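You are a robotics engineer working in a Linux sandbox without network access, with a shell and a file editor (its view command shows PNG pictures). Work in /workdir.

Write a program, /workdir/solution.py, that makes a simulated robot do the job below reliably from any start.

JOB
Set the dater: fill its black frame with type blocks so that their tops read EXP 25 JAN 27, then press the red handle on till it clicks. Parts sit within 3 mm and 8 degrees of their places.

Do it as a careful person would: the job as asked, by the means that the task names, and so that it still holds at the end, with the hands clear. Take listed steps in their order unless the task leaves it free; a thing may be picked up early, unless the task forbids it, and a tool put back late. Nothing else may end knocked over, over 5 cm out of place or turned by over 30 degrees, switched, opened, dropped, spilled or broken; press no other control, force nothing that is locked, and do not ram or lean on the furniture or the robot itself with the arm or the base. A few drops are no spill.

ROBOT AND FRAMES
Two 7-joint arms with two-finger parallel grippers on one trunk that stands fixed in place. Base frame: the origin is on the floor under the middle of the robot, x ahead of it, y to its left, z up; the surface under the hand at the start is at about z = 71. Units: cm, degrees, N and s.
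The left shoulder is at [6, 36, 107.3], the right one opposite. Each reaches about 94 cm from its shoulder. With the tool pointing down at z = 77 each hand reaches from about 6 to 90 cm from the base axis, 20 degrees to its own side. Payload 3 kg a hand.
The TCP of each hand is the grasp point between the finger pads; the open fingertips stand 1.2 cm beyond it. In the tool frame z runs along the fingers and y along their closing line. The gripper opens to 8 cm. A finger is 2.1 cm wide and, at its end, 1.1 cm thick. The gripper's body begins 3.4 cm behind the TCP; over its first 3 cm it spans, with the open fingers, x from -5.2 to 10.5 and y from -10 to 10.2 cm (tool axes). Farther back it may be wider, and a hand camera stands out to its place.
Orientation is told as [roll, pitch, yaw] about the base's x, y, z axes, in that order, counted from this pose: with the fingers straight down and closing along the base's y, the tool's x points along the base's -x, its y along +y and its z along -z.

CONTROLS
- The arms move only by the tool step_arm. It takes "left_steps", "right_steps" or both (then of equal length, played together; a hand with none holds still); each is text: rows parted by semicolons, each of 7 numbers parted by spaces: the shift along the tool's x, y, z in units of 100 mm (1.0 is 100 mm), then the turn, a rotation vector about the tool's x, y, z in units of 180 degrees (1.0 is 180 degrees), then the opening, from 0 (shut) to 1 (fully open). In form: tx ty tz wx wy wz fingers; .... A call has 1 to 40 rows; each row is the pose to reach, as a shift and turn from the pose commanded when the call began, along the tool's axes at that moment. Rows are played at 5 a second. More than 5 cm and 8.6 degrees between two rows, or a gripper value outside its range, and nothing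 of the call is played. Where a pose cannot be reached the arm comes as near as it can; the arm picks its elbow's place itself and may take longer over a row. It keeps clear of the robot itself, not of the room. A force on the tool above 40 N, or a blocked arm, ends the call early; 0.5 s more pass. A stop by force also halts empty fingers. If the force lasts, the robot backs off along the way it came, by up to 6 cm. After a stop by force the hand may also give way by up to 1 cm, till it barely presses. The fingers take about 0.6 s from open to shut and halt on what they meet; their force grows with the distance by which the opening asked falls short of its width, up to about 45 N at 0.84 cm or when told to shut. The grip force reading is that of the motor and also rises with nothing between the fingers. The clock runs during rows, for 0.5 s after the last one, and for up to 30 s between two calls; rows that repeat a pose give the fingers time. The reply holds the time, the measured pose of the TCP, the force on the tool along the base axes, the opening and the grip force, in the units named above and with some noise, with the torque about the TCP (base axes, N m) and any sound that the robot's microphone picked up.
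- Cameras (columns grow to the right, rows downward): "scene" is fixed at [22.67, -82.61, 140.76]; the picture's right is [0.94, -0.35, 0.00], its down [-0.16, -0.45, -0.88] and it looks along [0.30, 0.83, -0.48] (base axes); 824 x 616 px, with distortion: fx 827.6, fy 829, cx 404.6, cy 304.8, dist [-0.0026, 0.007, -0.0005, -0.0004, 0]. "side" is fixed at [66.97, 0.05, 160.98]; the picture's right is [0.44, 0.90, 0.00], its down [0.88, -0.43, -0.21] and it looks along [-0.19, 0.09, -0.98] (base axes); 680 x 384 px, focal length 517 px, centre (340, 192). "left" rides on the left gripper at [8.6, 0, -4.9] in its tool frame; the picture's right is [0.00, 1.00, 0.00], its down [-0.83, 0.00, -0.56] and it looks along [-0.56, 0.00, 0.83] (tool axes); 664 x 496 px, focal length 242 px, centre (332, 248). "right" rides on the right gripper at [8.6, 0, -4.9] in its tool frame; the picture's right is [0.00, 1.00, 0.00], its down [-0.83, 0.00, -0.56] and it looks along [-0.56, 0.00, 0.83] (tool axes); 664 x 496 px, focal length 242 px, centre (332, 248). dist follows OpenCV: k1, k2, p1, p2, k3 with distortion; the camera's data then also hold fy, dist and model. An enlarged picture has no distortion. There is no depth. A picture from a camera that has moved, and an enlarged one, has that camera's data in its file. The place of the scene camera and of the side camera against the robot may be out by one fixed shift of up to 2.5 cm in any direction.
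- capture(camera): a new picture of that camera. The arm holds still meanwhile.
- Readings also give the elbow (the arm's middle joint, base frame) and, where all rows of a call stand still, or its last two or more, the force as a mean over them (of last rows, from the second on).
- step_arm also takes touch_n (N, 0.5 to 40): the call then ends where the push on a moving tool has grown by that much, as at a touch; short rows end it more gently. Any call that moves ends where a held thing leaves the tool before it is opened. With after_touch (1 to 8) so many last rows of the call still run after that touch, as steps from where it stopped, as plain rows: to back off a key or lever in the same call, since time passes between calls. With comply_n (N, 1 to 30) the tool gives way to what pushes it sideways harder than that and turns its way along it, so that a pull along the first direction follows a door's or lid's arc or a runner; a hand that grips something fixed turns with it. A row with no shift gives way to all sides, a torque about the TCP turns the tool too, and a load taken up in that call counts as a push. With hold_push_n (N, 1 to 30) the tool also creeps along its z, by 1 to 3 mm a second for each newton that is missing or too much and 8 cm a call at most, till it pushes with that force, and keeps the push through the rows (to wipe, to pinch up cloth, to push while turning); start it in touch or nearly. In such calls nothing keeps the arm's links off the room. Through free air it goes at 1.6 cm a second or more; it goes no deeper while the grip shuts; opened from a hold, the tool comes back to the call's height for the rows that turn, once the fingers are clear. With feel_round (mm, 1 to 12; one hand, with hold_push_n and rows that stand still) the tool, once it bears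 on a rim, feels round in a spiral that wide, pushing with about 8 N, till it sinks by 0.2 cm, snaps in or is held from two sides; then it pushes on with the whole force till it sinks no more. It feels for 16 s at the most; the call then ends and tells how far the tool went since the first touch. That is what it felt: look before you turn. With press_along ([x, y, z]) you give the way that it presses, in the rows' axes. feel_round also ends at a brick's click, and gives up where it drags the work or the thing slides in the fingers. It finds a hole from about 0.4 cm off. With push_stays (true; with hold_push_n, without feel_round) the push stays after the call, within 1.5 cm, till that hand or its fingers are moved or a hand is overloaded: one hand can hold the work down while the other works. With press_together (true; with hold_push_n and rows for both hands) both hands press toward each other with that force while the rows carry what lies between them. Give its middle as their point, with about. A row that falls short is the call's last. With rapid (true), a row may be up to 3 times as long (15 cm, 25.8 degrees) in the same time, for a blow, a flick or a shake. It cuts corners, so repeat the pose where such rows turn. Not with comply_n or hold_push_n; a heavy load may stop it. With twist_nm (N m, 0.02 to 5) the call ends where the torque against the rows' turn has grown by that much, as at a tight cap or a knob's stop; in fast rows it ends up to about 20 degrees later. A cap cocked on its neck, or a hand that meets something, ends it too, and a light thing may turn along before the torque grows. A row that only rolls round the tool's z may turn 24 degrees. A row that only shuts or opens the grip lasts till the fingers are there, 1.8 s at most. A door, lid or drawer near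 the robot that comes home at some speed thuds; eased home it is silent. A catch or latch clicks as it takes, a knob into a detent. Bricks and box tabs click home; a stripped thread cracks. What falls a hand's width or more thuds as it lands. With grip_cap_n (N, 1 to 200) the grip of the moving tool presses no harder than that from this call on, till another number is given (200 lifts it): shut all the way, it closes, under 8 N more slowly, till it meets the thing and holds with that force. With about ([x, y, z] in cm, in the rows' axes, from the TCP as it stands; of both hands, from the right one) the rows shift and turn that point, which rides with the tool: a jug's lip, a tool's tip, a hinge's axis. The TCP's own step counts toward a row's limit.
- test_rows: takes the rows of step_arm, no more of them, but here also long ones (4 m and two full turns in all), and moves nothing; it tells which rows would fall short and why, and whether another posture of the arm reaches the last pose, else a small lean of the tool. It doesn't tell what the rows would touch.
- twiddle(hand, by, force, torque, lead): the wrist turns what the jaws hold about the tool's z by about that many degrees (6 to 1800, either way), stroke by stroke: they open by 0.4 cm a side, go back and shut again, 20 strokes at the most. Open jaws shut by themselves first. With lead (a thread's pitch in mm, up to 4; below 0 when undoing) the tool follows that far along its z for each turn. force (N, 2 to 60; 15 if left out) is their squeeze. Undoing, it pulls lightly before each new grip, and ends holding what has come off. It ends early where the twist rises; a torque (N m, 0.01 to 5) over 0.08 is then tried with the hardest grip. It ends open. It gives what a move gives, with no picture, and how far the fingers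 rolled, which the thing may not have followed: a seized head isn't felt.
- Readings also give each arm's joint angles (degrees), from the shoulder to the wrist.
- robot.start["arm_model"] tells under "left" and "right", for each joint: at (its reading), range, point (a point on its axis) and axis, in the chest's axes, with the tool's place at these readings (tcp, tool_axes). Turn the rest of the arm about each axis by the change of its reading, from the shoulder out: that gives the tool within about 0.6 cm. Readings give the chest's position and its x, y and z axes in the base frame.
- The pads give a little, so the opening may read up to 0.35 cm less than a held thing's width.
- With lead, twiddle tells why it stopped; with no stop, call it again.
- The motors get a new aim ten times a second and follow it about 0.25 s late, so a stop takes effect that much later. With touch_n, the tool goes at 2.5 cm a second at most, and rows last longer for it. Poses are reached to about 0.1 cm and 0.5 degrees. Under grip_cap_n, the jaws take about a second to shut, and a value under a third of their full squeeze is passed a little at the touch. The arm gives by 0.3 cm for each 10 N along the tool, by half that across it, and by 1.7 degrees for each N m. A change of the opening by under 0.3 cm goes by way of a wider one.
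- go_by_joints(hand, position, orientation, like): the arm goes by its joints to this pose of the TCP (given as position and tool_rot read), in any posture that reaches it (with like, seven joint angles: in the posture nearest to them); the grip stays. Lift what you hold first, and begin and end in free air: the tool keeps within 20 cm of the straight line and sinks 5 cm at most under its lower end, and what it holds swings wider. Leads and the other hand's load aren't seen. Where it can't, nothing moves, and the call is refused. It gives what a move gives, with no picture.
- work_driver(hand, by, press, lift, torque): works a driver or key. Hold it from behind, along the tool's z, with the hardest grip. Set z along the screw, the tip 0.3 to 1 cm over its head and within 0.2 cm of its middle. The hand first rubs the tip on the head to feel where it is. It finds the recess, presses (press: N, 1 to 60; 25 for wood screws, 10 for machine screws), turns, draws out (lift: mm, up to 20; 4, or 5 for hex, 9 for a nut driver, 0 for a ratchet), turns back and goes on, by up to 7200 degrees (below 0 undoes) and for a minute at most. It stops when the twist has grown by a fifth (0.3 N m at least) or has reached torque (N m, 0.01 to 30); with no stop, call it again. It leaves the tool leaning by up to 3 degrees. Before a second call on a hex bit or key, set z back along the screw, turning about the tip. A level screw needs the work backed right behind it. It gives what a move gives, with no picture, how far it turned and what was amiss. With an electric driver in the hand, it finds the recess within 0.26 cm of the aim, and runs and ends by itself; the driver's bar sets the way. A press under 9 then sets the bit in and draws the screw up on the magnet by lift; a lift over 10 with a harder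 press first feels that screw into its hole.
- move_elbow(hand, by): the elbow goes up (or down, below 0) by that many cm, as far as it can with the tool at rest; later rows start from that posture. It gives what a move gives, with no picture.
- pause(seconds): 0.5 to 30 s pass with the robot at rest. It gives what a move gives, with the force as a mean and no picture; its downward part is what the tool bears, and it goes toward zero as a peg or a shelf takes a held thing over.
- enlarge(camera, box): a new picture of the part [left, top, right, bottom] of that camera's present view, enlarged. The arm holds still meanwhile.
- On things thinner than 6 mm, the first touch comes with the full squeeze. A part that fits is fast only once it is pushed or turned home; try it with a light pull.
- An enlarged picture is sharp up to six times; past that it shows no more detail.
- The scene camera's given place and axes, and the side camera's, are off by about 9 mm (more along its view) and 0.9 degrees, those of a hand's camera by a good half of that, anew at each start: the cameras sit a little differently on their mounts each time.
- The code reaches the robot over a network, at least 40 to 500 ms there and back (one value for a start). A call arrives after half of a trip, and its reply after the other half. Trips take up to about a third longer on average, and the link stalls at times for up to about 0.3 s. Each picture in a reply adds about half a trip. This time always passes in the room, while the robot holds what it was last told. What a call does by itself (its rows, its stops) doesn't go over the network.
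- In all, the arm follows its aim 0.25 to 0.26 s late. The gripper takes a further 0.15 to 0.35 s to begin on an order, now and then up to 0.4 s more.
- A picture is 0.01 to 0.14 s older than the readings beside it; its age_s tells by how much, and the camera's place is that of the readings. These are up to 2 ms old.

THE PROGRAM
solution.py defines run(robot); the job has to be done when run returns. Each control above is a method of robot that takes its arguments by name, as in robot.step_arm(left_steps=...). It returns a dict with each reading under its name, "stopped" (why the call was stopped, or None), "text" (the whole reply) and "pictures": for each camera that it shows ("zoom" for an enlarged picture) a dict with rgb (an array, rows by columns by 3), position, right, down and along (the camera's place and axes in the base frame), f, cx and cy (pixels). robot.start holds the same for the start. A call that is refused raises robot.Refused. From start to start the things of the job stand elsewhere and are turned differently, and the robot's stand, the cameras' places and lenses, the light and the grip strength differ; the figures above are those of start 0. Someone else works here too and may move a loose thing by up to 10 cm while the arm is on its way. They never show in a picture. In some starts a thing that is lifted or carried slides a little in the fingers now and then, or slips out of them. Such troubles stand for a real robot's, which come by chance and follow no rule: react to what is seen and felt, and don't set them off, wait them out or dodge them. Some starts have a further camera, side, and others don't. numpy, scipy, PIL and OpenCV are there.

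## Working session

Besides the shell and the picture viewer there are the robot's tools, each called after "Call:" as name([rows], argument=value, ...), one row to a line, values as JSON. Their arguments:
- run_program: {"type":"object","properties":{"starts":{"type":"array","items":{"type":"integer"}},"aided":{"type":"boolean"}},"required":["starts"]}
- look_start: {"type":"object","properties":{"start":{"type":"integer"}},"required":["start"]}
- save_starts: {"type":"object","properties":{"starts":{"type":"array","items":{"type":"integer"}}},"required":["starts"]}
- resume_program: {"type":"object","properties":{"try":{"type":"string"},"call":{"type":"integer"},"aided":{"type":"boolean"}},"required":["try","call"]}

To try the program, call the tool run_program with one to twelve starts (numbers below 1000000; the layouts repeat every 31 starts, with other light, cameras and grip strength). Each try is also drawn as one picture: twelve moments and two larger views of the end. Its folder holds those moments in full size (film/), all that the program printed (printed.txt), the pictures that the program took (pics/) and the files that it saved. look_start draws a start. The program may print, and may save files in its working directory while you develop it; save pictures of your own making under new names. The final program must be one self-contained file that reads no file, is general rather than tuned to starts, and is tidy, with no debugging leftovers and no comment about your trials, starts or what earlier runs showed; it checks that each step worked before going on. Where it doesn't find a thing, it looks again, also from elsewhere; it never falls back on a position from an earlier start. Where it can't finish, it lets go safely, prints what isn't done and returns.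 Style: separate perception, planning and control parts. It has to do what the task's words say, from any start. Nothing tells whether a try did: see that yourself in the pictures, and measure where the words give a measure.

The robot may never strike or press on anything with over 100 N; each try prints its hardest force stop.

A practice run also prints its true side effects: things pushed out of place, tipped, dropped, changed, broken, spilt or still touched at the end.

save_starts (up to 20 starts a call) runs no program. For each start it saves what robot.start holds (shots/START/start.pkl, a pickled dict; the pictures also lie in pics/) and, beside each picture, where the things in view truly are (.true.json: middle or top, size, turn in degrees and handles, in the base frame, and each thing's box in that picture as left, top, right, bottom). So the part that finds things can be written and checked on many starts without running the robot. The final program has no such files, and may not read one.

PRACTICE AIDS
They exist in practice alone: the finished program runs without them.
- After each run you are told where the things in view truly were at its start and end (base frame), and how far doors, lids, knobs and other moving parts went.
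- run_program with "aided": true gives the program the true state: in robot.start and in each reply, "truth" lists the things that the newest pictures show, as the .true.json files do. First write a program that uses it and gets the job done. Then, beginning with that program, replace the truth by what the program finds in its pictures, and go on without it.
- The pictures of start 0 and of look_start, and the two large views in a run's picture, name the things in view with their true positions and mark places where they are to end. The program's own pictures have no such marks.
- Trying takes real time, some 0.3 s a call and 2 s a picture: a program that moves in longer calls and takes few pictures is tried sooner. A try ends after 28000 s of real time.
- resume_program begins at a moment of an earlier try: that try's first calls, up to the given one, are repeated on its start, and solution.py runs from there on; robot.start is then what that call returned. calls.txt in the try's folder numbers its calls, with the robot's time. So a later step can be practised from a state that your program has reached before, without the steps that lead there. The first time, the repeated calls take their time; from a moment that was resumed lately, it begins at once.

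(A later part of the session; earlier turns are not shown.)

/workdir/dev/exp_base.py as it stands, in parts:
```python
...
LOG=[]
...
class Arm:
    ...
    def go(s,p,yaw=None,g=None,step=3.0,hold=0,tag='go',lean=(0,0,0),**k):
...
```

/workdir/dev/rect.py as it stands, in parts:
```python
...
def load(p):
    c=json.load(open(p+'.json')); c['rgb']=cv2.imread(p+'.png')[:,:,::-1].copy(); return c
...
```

Call:
run_program(starts=[4,16], aided=true)

```text
start 4: the program ran to its end; ended at 216 s after 122 calls; force stops 1, the hardest at 40 N; side effects: none; picture: runs/010_start4/film.png
truly, at the start (base frame, cm): exp type block middle [70.2, 4.4, 72.5], turned 65.0 degrees; two type block middle [59.0, -5.6, 72.5], turned -42.0 degrees; five type block middle [54.8, -10.2, 72.5], turned -77.0 degrees; jan type block middle [51.2, -14.9, 72.5], turned 158.0 degrees; two type block middle [66.0, -2.4, 72.5], turned 169.0 degrees; seven type block middle [63.9, -9.4, 72.5], turned -135.0 degrees; dater handle middle [66.8, 8.7, 73.8], turned -133.0 degrees; dater frame middle [62.6, 14.5, 72.8], turned -135.0 degrees; kitchen scale tare button middle [57.9, -24.7, 72.9], slid to -0.0 (shut 0.0, open 0.2); kitchen scale middle [67.9, -26.9, 71.9], turned -135.0 degrees; jun type block middle [51.8, -4.0, 72.9], turned -135.0 degrees; three type block middle [44.0, -11.9, 72.9], turned -135.0 degrees; order card middle [76.7, -15.2, 71.0], turned -47.0 degrees; black marker pen middle [74.9, -2.6, 71.9], turned 135.0 degrees; one type block middle [46.0, -1.4, 72.9], turned -135.0 degrees; marker cap middle [78.6, 0.7, 72.0], turned 134.0 degrees
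truly, at the end (base frame, cm): exp type block middle [66.3, 18.2, 73.1], turned -135.0 degrees; two type block middle [64.5, 16.4, 73.1], turned -136.0 degrees; five type block middle [63.2, 15.1, 73.1], turned -135.0 degrees; jan type block middle [61.5, 13.4, 73.1], turned -135.0 degrees; two type block middle [59.7, 11.7, 73.1], turned -135.0 degrees; seven type block middle [58.4, 10.4, 73.1], turned -135.0 degrees; dater handle middle [62.8, 14.7, 77.4], turned -141.0 degrees; dater frame middle [62.6, 14.5, 72.8], turned -135.0 degrees; marker cap middle [78.6, 0.7, 72.0], turned 134.0 degrees; jun type block middle [51.8, -4.0, 72.9], turned -135.0 degrees; black marker pen middle [74.9, -2.6, 71.9], turned 135.0 degrees; one type block middle [46.0, -1.4, 72.9], turned -135.0 degrees; three type block middle [44.0, -11.9, 72.9], turned -135.0 degrees; order card middle [76.7, -15.2, 71.0], turned -47.0 degrees; top cabinet drawer middle [70.9, -1.6, 50.3], slid to 0.0 (shut 0.0, open 45.5); kitchen scale tare button middle [57.9, -24.7, 72.9], slid to -0.0 (shut 0.0, open 0.2)
truly, parts that move: kitchen scale tare button slides from 0 (shut) to 2 (open) mm: -0 at the start, -0 to -0 on the way, -0 at the end; top cabinet drawer slides from 0 (shut) to 455 (open) mm: 0 at the start, 0 to 0 on the way, 0 at the end
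  !! lift exp 18.1 (array([0.03, 0.03, 1.46]), [70.2, 4.6, 78.8], 65.0, 1) 2.07 None []
  !! carry exp 23.2 (array([0.07, 0.01, 1.48]), [66.3, 18.1, 79.6], -136.0, 1) 2.07 None []
  !! lower exp 24.4 (array([ 0.02, -0.  ,  1.53]), [66.2, 18.1, 75.1], -135.0, 1) 2.07 None []
exp 74.7 27.9 ['feel']
  !! carry two 48.2 (array([ 0.22, -0.05,  0.82]), [64.6, 16.6, 80.2], -134.0, 0) 2.11 None []
two 74.7 27.7 ['feel']
  !! lift five 70.5 (array([0.17, 0.04, 0.77]), [54.8, -10.0, 79.4], -77.0, 0) 2.13 None []
  !! carry five 74.0 (array([ 0.19, -0.04,  1.15]), [63.3, 15.4, 79.8], -135.0, 0) 2.13 None []
  !! lower five 76.0 (array([ 0.17, -0.02,  1.1 ]), [63.3, 15.3, 75.5], -135.0, 0) 2.13 None []
five 74.67 28.1 ['feel']
jan 74.71 27.8 ['feel']
  !! carry two 126.2 (array([0.15, 0.06, 0.76]), [59.6, 11.4, 80.4], -135.0, 0) 2.13 None []
  !! lower two 127.5 (array([0.19, 0.01, 0.82]), [59.5, 11.5, 75.8], -135.0, 1) 2.13 None []
two 74.7 28.2 ['feel']
  !! lift seven 153.6 (array([0.13, 0.03, 0.71]), [63.9, -9.3, 79.4], -135.0, 0) 2.16 None []
  !! carry seven 155.8 (array([0.22, 0.04, 1.08]), [58.8, 10.6, 80.1], -135.0, 0) 2.16 None []
  !! lower seven 157.1 (array([0.19, 0.  , 1.11]), [58.6, 10.4, 75.4], -135.0, 0) 2.16 None []
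seven 74.68 28.5 ['feel']
  !! lower dater h 193.8 (array([-0.01, -0.  ,  2.43]), [62.7, 14.4, 77.8], -140.0, 1) 2.82 None []
dater h 79.77 27.6 ['feel']
end

start 16: the program ran to its end; ended at 183 s after 115 calls; force stops 0; side effects: none; picture: runs/010_start16/film.png
truly, at the start (base frame, cm): exp type block middle [58.7, -4.2, 72.5], turned -38.0 degrees; two type block middle [68.5, 11.9, 72.5], turned 99.0 degrees; five type block middle [61.7, 26.8, 72.5], turned -131.0 degrees; jan type block middle [66.8, 5.6, 72.5], turned -50.0 degrees; two type block middle [39.6, 6.7, 72.5], turned 33.0 degrees; seven type block middle [54.4, -8.0, 72.5], turned -3.0 degrees; dater handle middle [77.3, 25.2, 73.8], turned -127.0 degrees; kitchen scale tare button middle [61.4, -14.1, 72.9], slid to -0.0 (shut 0.0, open 0.2); jun type block middle [55.4, 6.6, 72.9], turned -135.0 degrees; three type block middle [47.5, -1.3, 72.9], turned -135.0 degrees; kitchen scale middle [71.4, -16.3, 71.9], turned -135.0 degrees; one type block middle [49.5, 9.2, 72.9], turned -135.0 degrees; order card middle [80.3, -4.6, 71.0], turned -47.0 degrees; dater frame middle [66.1, 25.1, 72.8], turned -135.0 degrees; black marker pen middle [78.5, 8.0, 71.9], turned 135.0 degrees; marker cap middle [82.1, 11.3, 72.0], turned 134.0 degrees
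truly, at the end (base frame, cm): exp type block middle [69.7, 28.8, 73.1], turned -135.0 degrees; two type block middle [68.4, 18.0, 72.5], turned 151.0 degrees; five type block middle [66.7, 25.8, 73.1], turned -135.0 degrees; jan type block middle [65.0, 24.0, 73.1], turned -135.0 degrees; two type block middle [63.2, 22.2, 73.1], turned -135.0 degrees; seven type block middle [61.9, 20.9, 73.1], turned -134.0 degrees; dater handle middle [66.1, 25.1, 76.3], turned -135.0 degrees; dater frame middle [66.1, 25.1, 72.8], turned -135.0 degrees; jun type block middle [55.4, 6.6, 72.9], turned -135.0 degrees; marker cap middle [82.1, 11.3, 72.0], turned 134.0 degrees; black marker pen middle [78.5, 8.0, 71.9], turned 135.0 degrees; one type block middle [49.5, 9.2, 72.9], turned -135.0 degrees; three type block middle [47.5, -1.3, 72.9], turned -135.0 degrees; order card middle [80.3, -4.6, 71.0], turned -47.0 degrees; top cabinet drawer middle [74.4, 9.0, 50.3], slid to 0.0 (shut 0.0, open 45.5); kitchen scale tare button middle [61.4, -14.1, 72.9], slid to -0.0 (shut 0.0, open 0.2)
truly, parts that move: kitchen scale tare button slides from 0 (shut) to 2 (open) mm: -0 at the start, -0 to -0 on the way, -0 at the end; top cabinet drawer slides from 0 (shut) to 455 (open) mm: 0 at the start, 0 to 0 on the way, 0 at the end; right front corner flap turns from 0 (shut) to 90 (open) degrees: 0 at the start, 0 to 0 on the way, 0 at the end
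exp 74.71 25.2 ['feel']
  !! carry two 48.9 (array([ 0.16, -4.18,  8.24]), [68.4, 18.0, 72.5], 151.0, 0) 0.01 stopped in row 13 (left hand): the held thing left the tool; the commanded pose is now the measured one []
  !! lift five 60.8 (array([-0.04,  0.04,  2.19]), [61.6, 26.9, 78.0], -130.0, 0) 2.1 None []
  !! carry five 62.3 (array([-0.02, -0.02,  2.15]), [66.8, 25.6, 78.8], -135.0, 0) 2.1 None []
  !! lower five 63.8 (array([ 0.01, -0.07,  2.15]), [66.7, 25.8, 74.5], -135.0, 0) 2.1 None []
five 75.27 25.5 ['feel']
  !! lift jan 86.3 (array([-0.16, -0.03,  1.03]), [66.9, 5.5, 79.1], -50.0, 0) 2.13 None []
jan 74.7 24.8 ['feel']
  !! carry two 122.1 (array([-0.06,  0.06,  1.14]), [63.2, 22.1, 79.8], -135.0, 0) 2.14 None []
  !! lower two 123.8 (array([-0.11, -0.01,  1.13]), [63.3, 22.3, 75.5], -135.0, 0) 2.14 None []
two 74.68 24.9 ['feel']
seven 74.69 25.4 ['feel']
dater h 78.5 25.1 ['heard: snap']
end
```

```bash
cd /workdir; cat dev/exp_base.py > solution.py; cat >> solution.py <<'E'
def run(robot):
    L=Arm(robot,'left'); Rr=Arm(robot,'right')
    L.say=Rr.say=lambda t:None
    Rr.go([30,-45,110],0)
    c=robot.start['pictures']['scene']; P=np.array([62,15,88.])
    d=P-c['position']; d/=np.linalg.norm(d); az=np.degrees(np.arctan2(d[1],d[0])); el=np.degrees(np.arcsin(d[2]))
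    ax=np.cross(d,[0,0,1]); ax/=np.linalg.norm(ax)
    def shot(n,w,up):
        q=np.array([c['right'],c['down'],c['along']])@(P-L.R[:,2]*up-c['position']); u=c['f']*q[0]/q[2]+c['cx']; v=c['f']*q[1]/q[2]+c['cy']
        LOG.append((n,robot.enlarge(camera='scene',box=[int(u-w),int(max(0,v-w*.75)),int(u+w),int(v+w*.75)]),L.rep))
    L.go(P,az-90,lean=ax*el,g=.4,hold=2); shot('side',120,5); shot('sidew',230,14)
    L.go(P,az-180,lean=ax*el,hold=2); shot('front',120,5); shot('frontz',45,2)
    pickle.dump(LOG,open('log.pkl','wb'))
E
```

```text
(no output)
```

Call:
resume_program(try="runs/003_start0", call=1)

```text
start 0: the program crashed; ended at 4 s after 1 calls; force stops 0; side effects: none; picture: runs/011_start0/film.png
truly, at the start (base frame, cm): exp type block middle [54.8, -1.1, 72.9], turned -135.0 degrees; two type block middle [62.5, -5.2, 72.5], turned -114.0 degrees; five type block middle [57.2, 15.6, 72.5], turned -51.0 degrees; jan type block middle [74.8, 5.1, 72.5], turned -69.0 degrees; two type block middle [61.8, -11.3, 72.5], turned -4.0 degrees; seven type block middle [79.4, 10.1, 72.5], turned -134.0 degrees; dater handle middle [74.9, 15.1, 73.8], turned -151.0 degrees; kitchen scale tare button middle [65.0, -17.6, 72.9], slid to -0.0 (shut 0.0, open 0.2); kitchen scale middle [75.0, -19.8, 71.9], turned -135.0 degrees; one type block middle [53.0, 5.7, 72.9], turned -135.0 degrees; dater frame middle [69.6, 21.6, 72.8], turned -135.0 degrees; jun type block middle [58.9, 3.1, 72.9], turned -135.0 degrees; three type block middle [51.1, -4.8, 72.9], turned -135.0 degrees; order card middle [83.8, -8.1, 71.0], turned -47.0 degrees; ink pad middle [86.6, -37.1, 71.8], turned -135.0 degrees; card offcut middle [91.2, -17.7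, 71.0], turned -115.0 degrees
truly, at the end (base frame, cm): exp type block middle [54.8, -1.1, 72.9], turned -135.0 degrees; two type block middle [62.5, -5.2, 72.5], turned -114.0 degrees; five type block middle [57.2, 15.6, 72.5], turned -51.0 degrees; jan type block middle [74.8, 5.1, 72.5], turned -69.0 degrees; two type block middle [61.8, -11.3, 72.5], turned -4.0 degrees; seven type block middle [79.4, 10.1, 72.5], turned -134.0 degrees; dater handle middle [74.9, 15.1, 73.8], turned -151.0 degrees; one type block middle [53.0, 5.7, 72.9], turned -135.0 degrees; dater frame middle [69.6, 21.6, 72.8], turned -135.0 degrees; jun type block middle [58.9, 3.1, 72.9], turned -135.0 degrees; three type block middle [51.1, -4.8, 72.9], turned -135.0 degrees
truly, parts that move: kitchen scale tare button slides from 0 (shut) to 2 (open) mm: -0 at the start, -0 to -0 on the way, -0 at the end
Traceback (most recent call last):
  File "solution.py", line 48, in run
    c=robot.start['pictures']['scene']; P=np.array([62,15,88.])
      ~~~~~~~~~~~~~~~~~~~~~~~^^^^^^^^^
KeyError: 'scene'
```

```bash
cd /workdir; ls; ls dev runs shots | head -80; cat dev/exp_base.py; cat dev/rect.py
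```

```text
dev
pics
runs
shots
solution.py
start0
dev:
exp_base.py
m_scene.png
m_side.png
mont.py
reach.py
rect.py
sheet.py
summ.py
t1.png
t2.png
tile.py

runs:
003_start0
004_start0
005_start0
006_start0
007_start0
008_start0
009_start14
009_start16
009_start17
009_start18
009_start4
009_start5
009_start6
009_start7
010_start16
010_start4
011_start0

shots:
0
1
10
11
12
13
14
15
16
17
18
19
2
20
21
22
23
3
4
5
6
7
8
9
import numpy as np, pickle
from scipy.spatial.transform import Rotation as Rot
R0=np.diag([-1.,1,-1])
def rot(rpy): return Rot.from_euler('xyz',rpy,degrees=True).as_matrix()@R0
def Rz(a): return Rot.from_euler('z',a,degrees=True).as_matrix()
LOG=[]
def wrap(a): return (a+180)%360-180
class Arm:
    def __init__(s,robot,hand):
        s.r=robot;s.h=hand;s.g=robot.start[hand+'_finger_gap']/8; s.g=min(1,s.g);s.upd(robot.start); s.sh=np.array([6,36 if hand=='left' else -36])
    def upd(s,rep):
        s.rep=rep; s.p=np.array(rep[s.h+'_position']);s.R=rot(rep[s.h+'_tool_rot']); s.q=rep[s.h+'_joint angles']
    def unw(s,p,yaw):
        az=np.degrees(np.arctan2(*(p[:2]-s.sh)[::-1])); mid=-45 if s.h=='left' else 45
        return az+mid+wrap(yaw-az-mid)
    def say(s,tag):
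        r=s.rep;h=s.h
        extra=[l for l in r['text'].split('\n') if not l.startswith(('left','right','chest','time'))]
        print(tag,'t',r['time'],r[h+'_position'],r[h+'_tool_rot'],'F',r[h+'_wrist_force'],'gap',r[h+'_finger_gap'],r[h+'_gripper_force'],'stop',r['stopped'],extra)
    def go(s,p,yaw=None,g=None,step=3.0,hold=0,tag='go',lean=(0,0,0),**k):
        p=np.array(p,float); g=s.g if g is None else g
        y0=s.unw(s.p,np.degrees(np.arctan2(-s.R[0,1],s.R[1,1]))); y1=y0 if yaw is None else s.unw(p,yaw)
        l0=Rot.from_matrix(s.R@rot([0,0,y0]).T).as_rotvec(degrees=True); l1=np.array(lean,float)
        n=int(max(1,np.ceil(np.linalg.norm(p-s.p)/step),np.ceil((abs(y1-y0)+np.linalg.norm(l1-l0))/8)))
        if n>36:
            t=.5; s.go(s.p+(p-s.p)*t,y0+(y1-y0)*t,g,step,lean=l0+(l1-l0)*t); return s.go(p,yaw,g,step,hold,tag,lean,**k)
        rows=[]
        for i in list(range(1,n+1))+[n]*hold:
            t=i/n; R=Rot.from_rotvec(l0+(l1-l0)*t,degrees=True).as_matrix()@rot([0,0,y0+(y1-y0)*t])
            rows.append('%.5f %.5f %.5f %.5f %.5f %.5f %.3f'%(*(s.R.T@(p-s.p)*t/10),*(Rot.from_matrix(s.R.T@R).as_rotvec(degrees=True)/180),g))
        rep=s.r.step_arm(**{s.h+'_steps':'; '.join(rows)},**k)
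        s.g=g; s.upd(rep); s.say(tag+' '+str(np.round(p,2))+' %.1f'%y1)
        return rep
    def grip(s,g,**k):
        s.g=g; s.upd(s.r.step_arm(**{s.h+'_steps':'; '.join(['0 0 0 0 0 0 %.3f'%g]*3)},**k)); s.say('grip')
    def pic(s,name,box=None):
        r=s.r.enlarge(camera=s.h,box=box) if box else s.r.capture(camera=s.h)
        LOG.append((name,r,s.rep)); return r
    def zoom_at(s,name,P,z):
        q=s.R.T@(np.array(P)-s.p)-[8.6,0,-4.9]
        u=332+242.5*q[1]/(q@[-.5625,0,.8267]); v=248+242.5*(q@[-.8267,0,-.5625])/(q@[-.5625,0,.8267])
        w,h=664/z,496/z; l=min(max(0,u-w/2),664-w); t=min(max(0,v-h/2),496-h)
        return s.pic(name,[int(l),int(t),int(l+w),int(t+h)])
import cv2, json, numpy as np
def load(p):
    c=json.load(open(p+'.json')); c['rgb']=cv2.imread(p+'.png')[:,:,::-1].copy(); return c
def proj(c,P):
    R=np.array([c['right'],c['down'],c['along']]); q=(P-np.array(c['position']))@R.T
    return np.stack([c['f']*q[...,0]/q[...,2]+c['cx'],c['f']*q[...,1]/q[...,2]+c['cy']],-1)
def rect(c,o,yaw,w,h,s):
    u=(np.arange(int(w*s))+.5)/s-w/2; v=h/2-(np.arange(int(h*s))+.5)/s
    U,V=np.meshgrid(u,v); a=np.radians(yaw)
    P=np.array(o)+U[...,None]*[np.cos(a),np.sin(a),0]+V[...,None]*[-np.sin(a),np.cos(a),0]
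    m=proj(c,P).astype(np.float32)-.5
    return cv2.remap(c['rgb'],m[...,0],m[...,1],cv2.INTER_CUBIC)
if __name__=='__main__':
    ims=[rect(load('runs/003_start0/pics/'+n),[69.6,21.6,73.5],-135,19,7,90) for n in('010_zoom','003_zoom','001_zoom')]
    im=np.vstack(ims); im=((im/255.)**0.6*255).astype(np.uint8)
    cv2.imwrite('dev/t1.png',im[:,:,::-1])
```

View /workdir/start0/pics/000_scene.png

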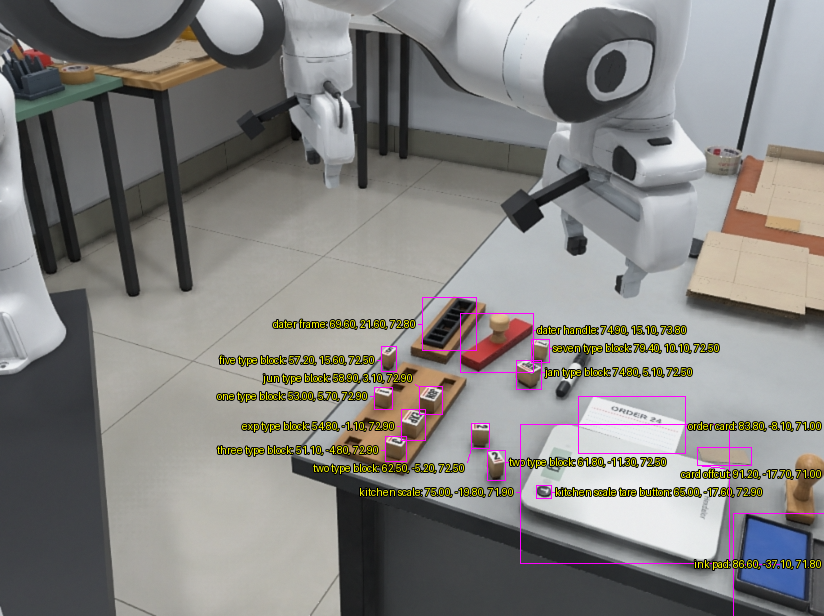

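View /workdir/start0/pics/000_left.png

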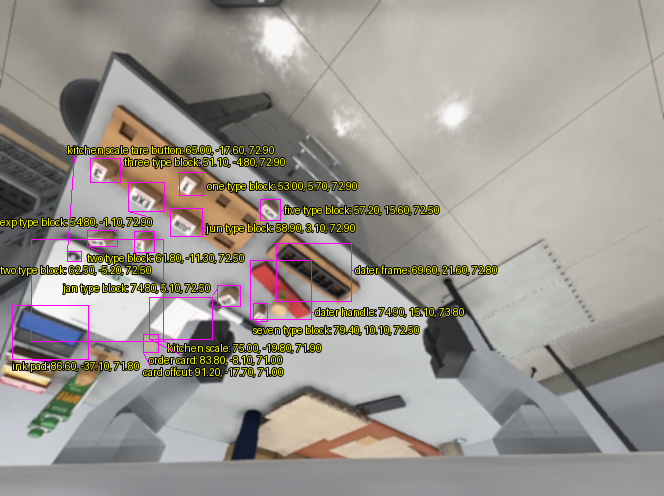

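```bash
cd /workdir; cat dev/sheet.py dev/tile.py dev/summ.py; python3 - <<'E'
import pickle
L=pickle.load(open('runs/004_start0/log.pkl','rb'))
print([l[0] for l in L])
import json
print(json.dumps(json.load(open('shots/0/pics/000_side.true.json')))[:1500])
E
```

```text
import pickle, cv2, numpy as np,sys
def sheet(sel,out,cols,sc=1):
    ims=[]
    for n,r,rep in sel:
        im=list(r['pictures'].values())[0]['rgb'][:,:,::-1].copy(); im=cv2.resize(im,(int(664*sc),int(496*sc)),interpolation=cv2.INTER_AREA); cv2.putText(im,n,(5,20),0,0.6,(0,255,255),2); ims.append(im)
    while len(ims)%cols: ims.append(ims[0]*0)
    cv2.imwrite(out,np.vstack([np.hstack(ims[i:i+cols]) for i in range(0,len(ims),cols)]))
if __name__=='__main__':
    sheet(pickle.load(open(sys.argv[1],'rb')),'dev/t1.png',int(sys.argv[2]),float(sys.argv[3]))
import cv2, numpy as np, sys
out=sys.argv[1]; cols=int(sys.argv[2]); fs=sys.argv[3:]
ims=[cv2.imread(f) for f in fs]
W=max(i.shape[1] for i in ims); H=max(i.shape[0] for i in ims)
for i,f in zip(ims,fs): cv2.putText(i,f.split('/')[-1],(5,20),0,0.6,(0,255,255),2)
ims=[cv2.copyMakeBorder(i,0,H-i.shape[0],0,W-i.shape[1],0) for i in ims]
while len(ims)%cols: ims.append(np.zeros_like(ims[0]))
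cv2.imwrite(out,np.vstack([np.hstack(ims[i:i+cols]) for i in range(0,len(ims),cols)]))
import pickle, json, glob, sys, numpy as np
for s in range(0,31):
    try: d=pickle.load(open(f'shots/{s}/start.pkl','rb'))
    except: continue
    th={}
    for f in glob.glob(f'shots/{s}/pics/*.true.json'):
        for t in json.load(open(f))['things']:
            th[(t['name'],tuple(t.get('centre',[])))]=t
    print('==',s,[k for k in ('scene','side','left','right') if k in d['pictures']], d['left_position'],d['right_position'],d['left_tool_rot'],d['right_tool_rot'], 'chest',d['chest position'], 'f',d['pictures']['left']['f'],d['pictures']['right']['f'], d['pictures']['left']['rgb'].shape)
    for k,t in sorted(th.items()):
        if 'block' in k[0] or 'dater' in k[0]:
            print('   ',t['name'],t['centre'],t.get('size'),t.get('yaw'),t.get('tilt'),t.get('foot_top_z'))
    print('    others:',[k[0] for k in th if not('block' in k[0] or 'dater' in k[0])])
['label exp type block', 'label two type block', 'label five type block', 'label jan type block', 'label two type block', 'label seven type block', 'label one type block', 'label jun type block', 'label three type block', 'pre exp', 'held exp', 'hover exp', 'in exp', 'after exp', 'pre two', 'held two', 'hover two', 'in two', 'after two', 'pre five', 'held five', 'hover five', 'in five', 'after five', 'pre jan', 'held jan', 'hover jan', 'in jan', 'after jan', 'pre two', 'held two', 'hover two', 'in two', 'after two', 'pre seven', 'held seven', 'hover seven', 'in seven', 'after seven']
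{"time_s": 0.0, "things": [{"name": "exp type block", "centre": [54.8, -1.1, 72.9], "size": [2.8, 2.2, 3.0], "yaw": -135.0, "tilt": 0, "foot_top_z": [71.4, 74.4], "box": [289, 228, 309, 247]}, {"name": "two type block", "centre": [62.5, -5.2, 72.5], "size": [1.4, 2.2, 3.0], "yaw": -114.0, "tilt": 0, "foot_top_z": [71.0, 74.0], "box": [292, 283, 302, 298]}, {"name": "five type block", "centre": [57.2, 15.6, 72.5], "size": [1.4, 2.2, 3.0], "yaw": -51.0, "tilt": 0, "foot_top_z": [71.0, 74.0], "box": [386, 200, 401, 214]}, {"name": "jan type block", "centre": [74.8, 5.1, 72.5], "size": [2.8, 2.2, 3.0], "yaw": -69.0, "tilt": 0, "foot_top_z": [71.0, 74.0], "box": [376, 320, 398, 343]}, {"name": "two type block", "centre": [61.8, -11.3, 72.5], "size": [1.4, 2.2, 3.0], "yaw": -4.0, "tilt": 0, "foot_top_z": [71.0, 74.0], "box": [253, 297, 270, 310]}, {"name": "seven type block", "centre": [79.4, 10.1, 72.5], "size": [1.4, 2.2, 3.0], "yaw": -134.0, "tilt": 0, "foot_top_z": [71.0, 74.0], "box": [421, 335, 435, 352]}, {"name": "dater handle", "centre": [74.9, 15.1, 73.8], "size": [14.5, 3.4, 5.6], "yaw": -151.0, "tilt": 0, "foot_top_z": [71.0, 76.6], "box": [398, 270, 484, 338]}, {"name": "kitchen scale tare button", "centre": [65.0, -17.6, 72.9], "handles": [[65.0, -17.6, 73.1]], "moves": "slides", "axis": [0.0, 0.0, -1.0], "now": -0.0, "shut_open": [0.0, 0.2]}, {"name": "kitchen scale", "centre": [75.0, -19.8, 71.9], "size": [17.0, 22.0, 1.8], "yaw": -135.0, "tilt": 0, "foot_top_z": [7
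```

```bash
cd /workdir; python3 - <<'E'
import pickle, numpy as np, cv2
L=pickle.load(open('runs/004_start0/log.pkl','rb'))
ims=[l[1]['pictures']['zoom']['rgb'] for l in L if l[0].startswith('label')]
rows=[np.hstack(ims[i:i+4]) for i in (0,4)]
im=np.vstack(rows); im=cv2.resize(im,None,fx=.6,fy=.6,interpolation=cv2.INTER_AREA)
cv2.imwrite('dev/t1.png',im[:,:,::-1])
E
```

```text
(no output)
```

View /workdir/dev/t1.png

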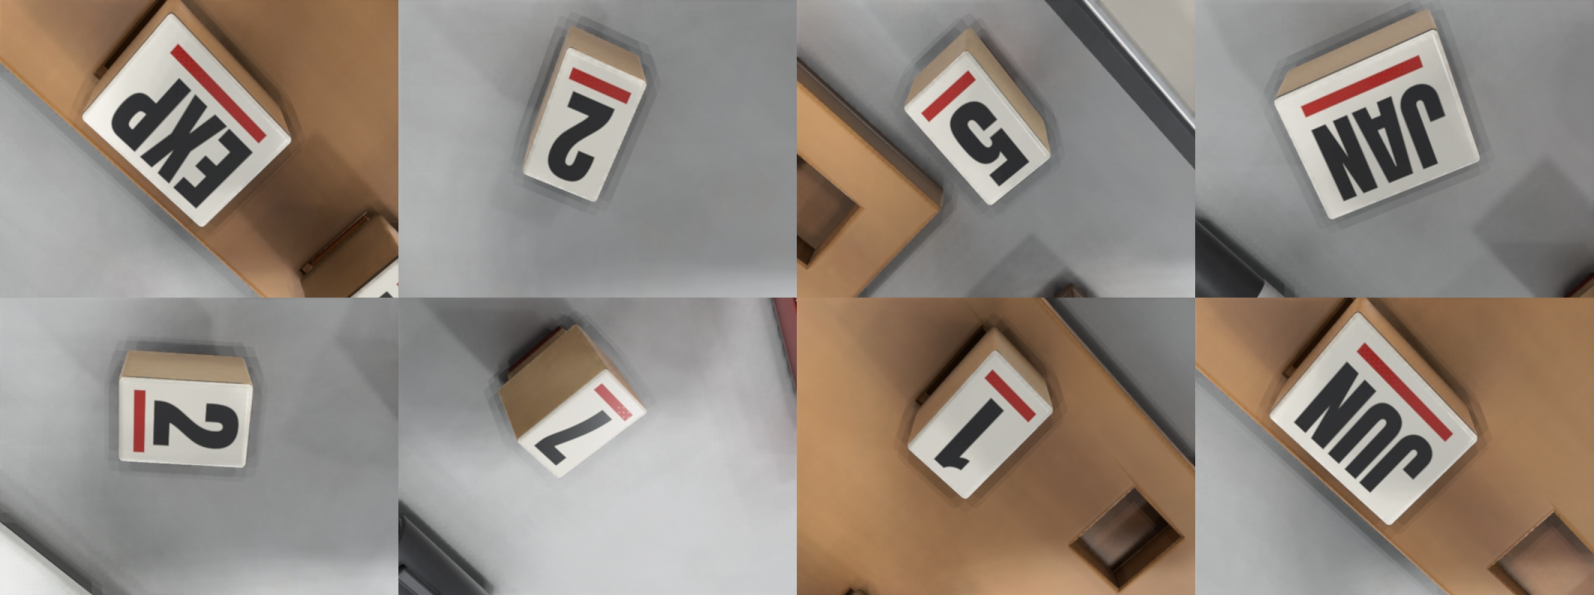

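```bash
cd /workdir; cat > dev/layouts.py <<'E'
import pickle, json, glob, numpy as np, cv2
def things(s):
    th={}
    for f in glob.glob(f'/workdir/shots/{s}/pics/*.true.json'):
        for t in json.load(open(f))['things']:
            th[(t['name'],tuple(t.get('centre',[])))]=t
    return list(th.values())
if __name__=='__main__':
    ims=[]
    S=4
    for s in range(24):
        im=np.full((80*S,80*S,3),255,np.uint8)
        f=lambda p:(int((40-p[1])*S),int((105-p[0])*S))
        cv2.circle(im,f([6,36]),79*S,(255,0,0),1);cv2.circle(im,f([6,-36]),79*S,(0,160,0),1)
        for t in things(s):
            if 'size' not in t: continue
            a=np.radians(t.get('yaw',0)); R=np.array([[np.cos(a),-np.sin(a)],[np.sin(a),np.cos(a)]])
            P=np.array([[-1,-1],[1,-1],[1,1],[-1,1]])*np.array(t['size'][:2])/2@R.T+t['centre'][:2]
            n=t['name']; col=(0,0,255) if 'handle' in n else (0,0,0) if 'frame' in n else (200,0,200) if n.split()[0] in('exp','two','five','jan','seven') else (0,160,220) if 'block' in n else (170,170,170)
            cv2.fillPoly(im,[np.array([f(p) for p in P])],col) if ('block' in n or 'dater' in n) else cv2.polylines(im,[np.array([f(p) for p in P])],True,col)
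        cv2.putText(im,str(s),(5,20),0,.7,(0,0,0),2); cv2.rectangle(im,(0,0),(80*S-1,80*S-1),(0,0,0))
        ims.append(im)
    cv2.imwrite('dev/t1.png',np.vstack([np.hstack(ims[i:i+6]) for i in range(0,24,6)]))
E
python3 dev/layouts.py; python3 - <<'E'
import pickle,numpy as np
for s in range(24):
    d=pickle.load(open(f'/workdir/shots/{s}/start.pkl','rb'))
    print(s,d['left_position'],d['right_position'],d['left_tool_rot'],d['right_tool_rot'],d['chest position'],list(d['pictures']),round(d['pictures']['left']['f'],1))
print(d['arm_model'])
print(d['text'])
E
```

```text
0 [50.47, 24.24, 100.14] [66.89, -19.46, 103.62] [0.0, 0.0, 0.0] [0.0, 0.0, 0.0] [0.0, 0.02, 107.29] ['scene', 'right', 'left', 'side'] 242.5
1 [49.11, 28.22, 100.08] [61.54, -22.23, 101.16] [0.0, 0.0, 0.0] [0.0, 0.0, 0.0] [0.0, -0.01, 107.31] ['scene', 'right', 'left', 'side'] 242.5
2 [66.31, 22.01, 103.94] [61.44, -25.59, 102.52] [0.0, 0.0, 0.0] [0.0, 0.0, 0.0] [0.01, 0.0, 107.32] ['scene', 'right', 'left', 'side'] 242.5
3 [58.59, 21.19, 101.17] [47.75, -20.36, 98.82] [0.0, 0.0, 0.0] [0.0, 0.0, 0.0] [-0.0, 0.0, 107.31] ['scene', 'right', 'left', 'side'] 242.5
4 [60.22, 22.62, 99.54] [61.1, -19.65, 104.13] [0.0, 0.0, 0.0] [0.0, 0.0, 0.0] [-0.01, -0.01, 107.29] ['scene', 'right', 'left', 'side'] 242.5
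5 [60.31, 34.96, 96.65] [62.09, -10.07, 106.28] [0.0, 0.0, 0.0] [0.0, 0.0, 0.0] [-0.01, -0.01, 107.32] ['scene', 'right', 'left', 'side'] 242.5
6 [43.7, 34.94, 102.5] [57.46, -16.05, 96.86] [0.0, 0.0, 0.0] [0.0, 0.0, 0.0] [-0.01, -0.01, 107.3] ['scene', 'right', 'left', 'side'] 242.5
7 [46.02, 34.08, 105.66] [61.43, -12.86, 96.19] [0.0, 0.0, 0.0] [0.0, 0.0, 0.0] [0.01, 0.0, 107.31] ['scene', 'right', 'left', 'side'] 242.5
8 [59.72, 29.77, 98.51] [53.49, -14.43, 102.98] [0.0, 0.0, 0.0] [-0.1, -0.1, 0.0] [0.0, -0.01, 107.3] ['scene', 'right', 'left', 'side'] 242.5
9 [57.91, 26.44, 96.36] [54.13, -23.05, 99.03] [0.0, 0.0, 0.0] [0.0, 0.0, 0.0] [-0.01, -0.03, 107.29] ['scene', 'right', 'left', 'side'] 242.5
10 [45.26, 25.55, 98.68] [52.93, -25.23, 105.65] [0.0, 0.0, 0.0] [0.0, 0.0, 0.0] [-0.0, -0.01, 107.3] ['scene', 'right', 'left', 'side'] 242.5
11 [55.56, 20.79, 100.41] [58.65, -36.54, 96.96] [0.0, 0.0, 0.0] [0.0, 0.0, 0.0] [-0.0, 0.0, 107.29] ['scene', 'right', 'left', 'side'] 242.5
12 [56.96, 21.83, 98.1] [55.52, -33.63, 104.43] [0.0, 0.0, 0.0] [0.0, 0.0, 0.0] [-0.02, -0.01, 107.3] ['scene', 'right', 'left', 'side'] 242.5
13 [47.77, 25.32, 105.32] [54.88, -17.91, 96.03] [0.0, 0.0, 0.0] [0.0, 0.0, 0.0] [-0.02, -0.01, 107.28] ['scene', 'right', 'left', 'side'] 242.5
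14 [45.17, 28.48, 98.73] [59.0, -13.39, 101.83] [0.0, 0.0, 0.0] [0.0, 0.0, 0.0] [-0.02, 0.01, 107.3] ['scene', 'right', 'left', 'side'] 242.5
15 [47.75, 28.9, 99.76] [66.54, -20.05, 99.23] [0.0, 0.0, 0.0] [0.0, 0.0, 0.0] [-0.02, -0.01, 107.3] ['scene', 'right', 'left', 'side'] 242.5
16 [45.71, 34.83, 97.98] [60.23, -5.32, 98.18] [0.0, 0.0, 0.0] [0.0, 0.0, 0.0] [-0.01, 0.0, 107.3] ['scene', 'right', 'left', 'side'] 242.5
17 [58.85, 30.08, 102.37] [58.11, -16.97, 101.85] [0.0, 0.0, 0.0] [0.0, 0.0, 0.0] [0.0, -0.0, 107.32] ['scene', 'right', 'left', 'side'] 242.5
18 [46.59, 29.9, 101.06] [59.75, -13.06, 96.14] [0.0, 0.0, 0.0] [0.0, 0.0, 0.0] [0.01, -0.02, 107.29] ['scene', 'right', 'left', 'side'] 242.5
19 [53.38, 31.45, 95.97] [55.85, -14.96, 100.72] [0.0, 0.0, 0.0] [0.0, 0.0, 0.0] [-0.01, -0.01, 107.31] ['scene', 'right', 'left', 'side'] 242.5
20 [55.64, 36.26, 98.02] [54.2, -14.66, 101.73] [0.0, 0.0, 0.0] [0.0, 0.0, 0.0] [-0.01, -0.01, 107.28] ['scene', 'right', 'left', 'side'] 242.5
21 [53.66, 39.17, 101.47] [62.31, -20.99, 99.17] [0.0, 0.0, 0.0] [0.0, 0.0, 0.0] [-0.0, 0.0, 107.3] ['scene', 'right', 'left', 'side'] 242.5
22 [56.87, 29.51, 100.63] [53.94, -13.29, 101.94] [0.0, 0.0, 0.0] [0.0, 0.0, 0.0] [-0.01, -0.01, 107.3] ['scene', 'right', 'left', 'side'] 242.5
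23 [57.7, 35.13, 102.93] [51.61, -19.23, 97.3] [0.0, 0.0, 0.0] [0.0, 0.0, 0.0] [0.01, 0.02, 107.3] ['scene', 'right', 'left', 'side'] 242.5
{'left': {'at': [1.37, -2.49, -0.37, 128.02, -0.02, 54.46, 1.02], 'range': [[-164.0, 164.0], [-99.0, 99.0], [-164.0, 164.0], [6.0, 174.0], [-164.0, 164.0], [-33.0, 179.0], [-209.0, 119.0]], 'point': [[6.0, 36.0, 0.0], [6.0, 36.0, 0.0], [4.63, 36.03, 31.57], [12.87, 35.89, 31.93], [48.91, 35.26, 16.33], [48.91, 35.26, 16.33], [57.71, 35.11, 5.63]], 'axis': [[0.0, 0.0, -1.0], [0.0238, 0.9997, 0.0], [0.0434, -0.001, -0.9991], [0.0173, 0.9999, -0.0003], [-0.8137, 0.0142, 0.5811], [0.0175, 0.9998, 0.0], [-0.0001, 0.0, 1.0]], 'slides': [False, False, False, False, False, False, False], 'tcp': [57.71, 35.11, -4.37], 'tool_axes': [[-1.0, -0.0002, -0.0001], [-0.0002, 1.0, 0.0], [0.0001, 0.0, -1.0]]}, 'right': {'at': [15.87, -2.67, 4.3, 137.56, 0.28, 45.1, 19.95], 'range': [[-164.0, 164.0], [-99.0, 99.0], [-164.0, 164.0], [6.0, 174.0], [-164.0, 164.0], [-33.0, 179.0], [-209.0, 119.0]], 'point': [[6.0, -36.0, 0.0], [6.0, -36.0, 0.0], [4.58, -36.4, 31.57], [12.32, -33.56, 31.95], [43.35, -22.25, 10.69], [43.35, -22.25, 10.69], [51.62, -19.25, -0.01]], 'axis': [[0.0, 0.0, 1.0], [-0.2734, 0.9619, 0.0], [-0.0448, -0.0127, 0.9989], [-0.3446, 0.9387, -0.0035], [0.6658, 0.2418, -0.7059], [-0.3414, 0.9399, 0.0], [0.0001, 0.0, -1.0]], 'slides': [False, False, False, False, False, False, False], 'tcp': [51.62, -19.25, -10.01], 'tool_axes': [[-1.0, -0.0002, -0.0001], [-0.0002, 1.0, 0.0], [0.0001, 0.0, -1.0]]}}
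time: 0.0
left_position: [57.7, 35.13, 102.93]
left_tool_rot: [0.0, 0.0, 0.0]
left_wrist_force: [0.4, 0.6, -0.4]
left_ft_torque: [0.01, -0.01, 0.0]
left_finger_gap: 7.98
left_gripper_force: 0.0
left_joint angles: [1.4, -2.5, -0.4, 128.0, 0.0, 54.5, 1.0]
left_elbow: [13.07, 35.96, 139.08]
right_position: [51.61, -19.23, 97.3]
right_tool_rot: [0.0, 0.0, 0.0]
right_wrist_force: [-0.4, -0.2, -0.3]
right_ft_torque: [-0.01, 0.01, 0.03]
right_finger_gap: 7.99
right_gripper_force: 0.0
right_joint angles: [15.9, -2.7, 4.3, 137.6, 0.3, 45.1, 20.0]
right_elbow: [12.14, -33.69, 138.96]
chest position: [0.01, 0.02, 107.3]
chest axes: [[1.0, 0.0002, 0.0], [-0.0002, 1.0, 0.0], [0.0, 0.0, 1.0]]
```

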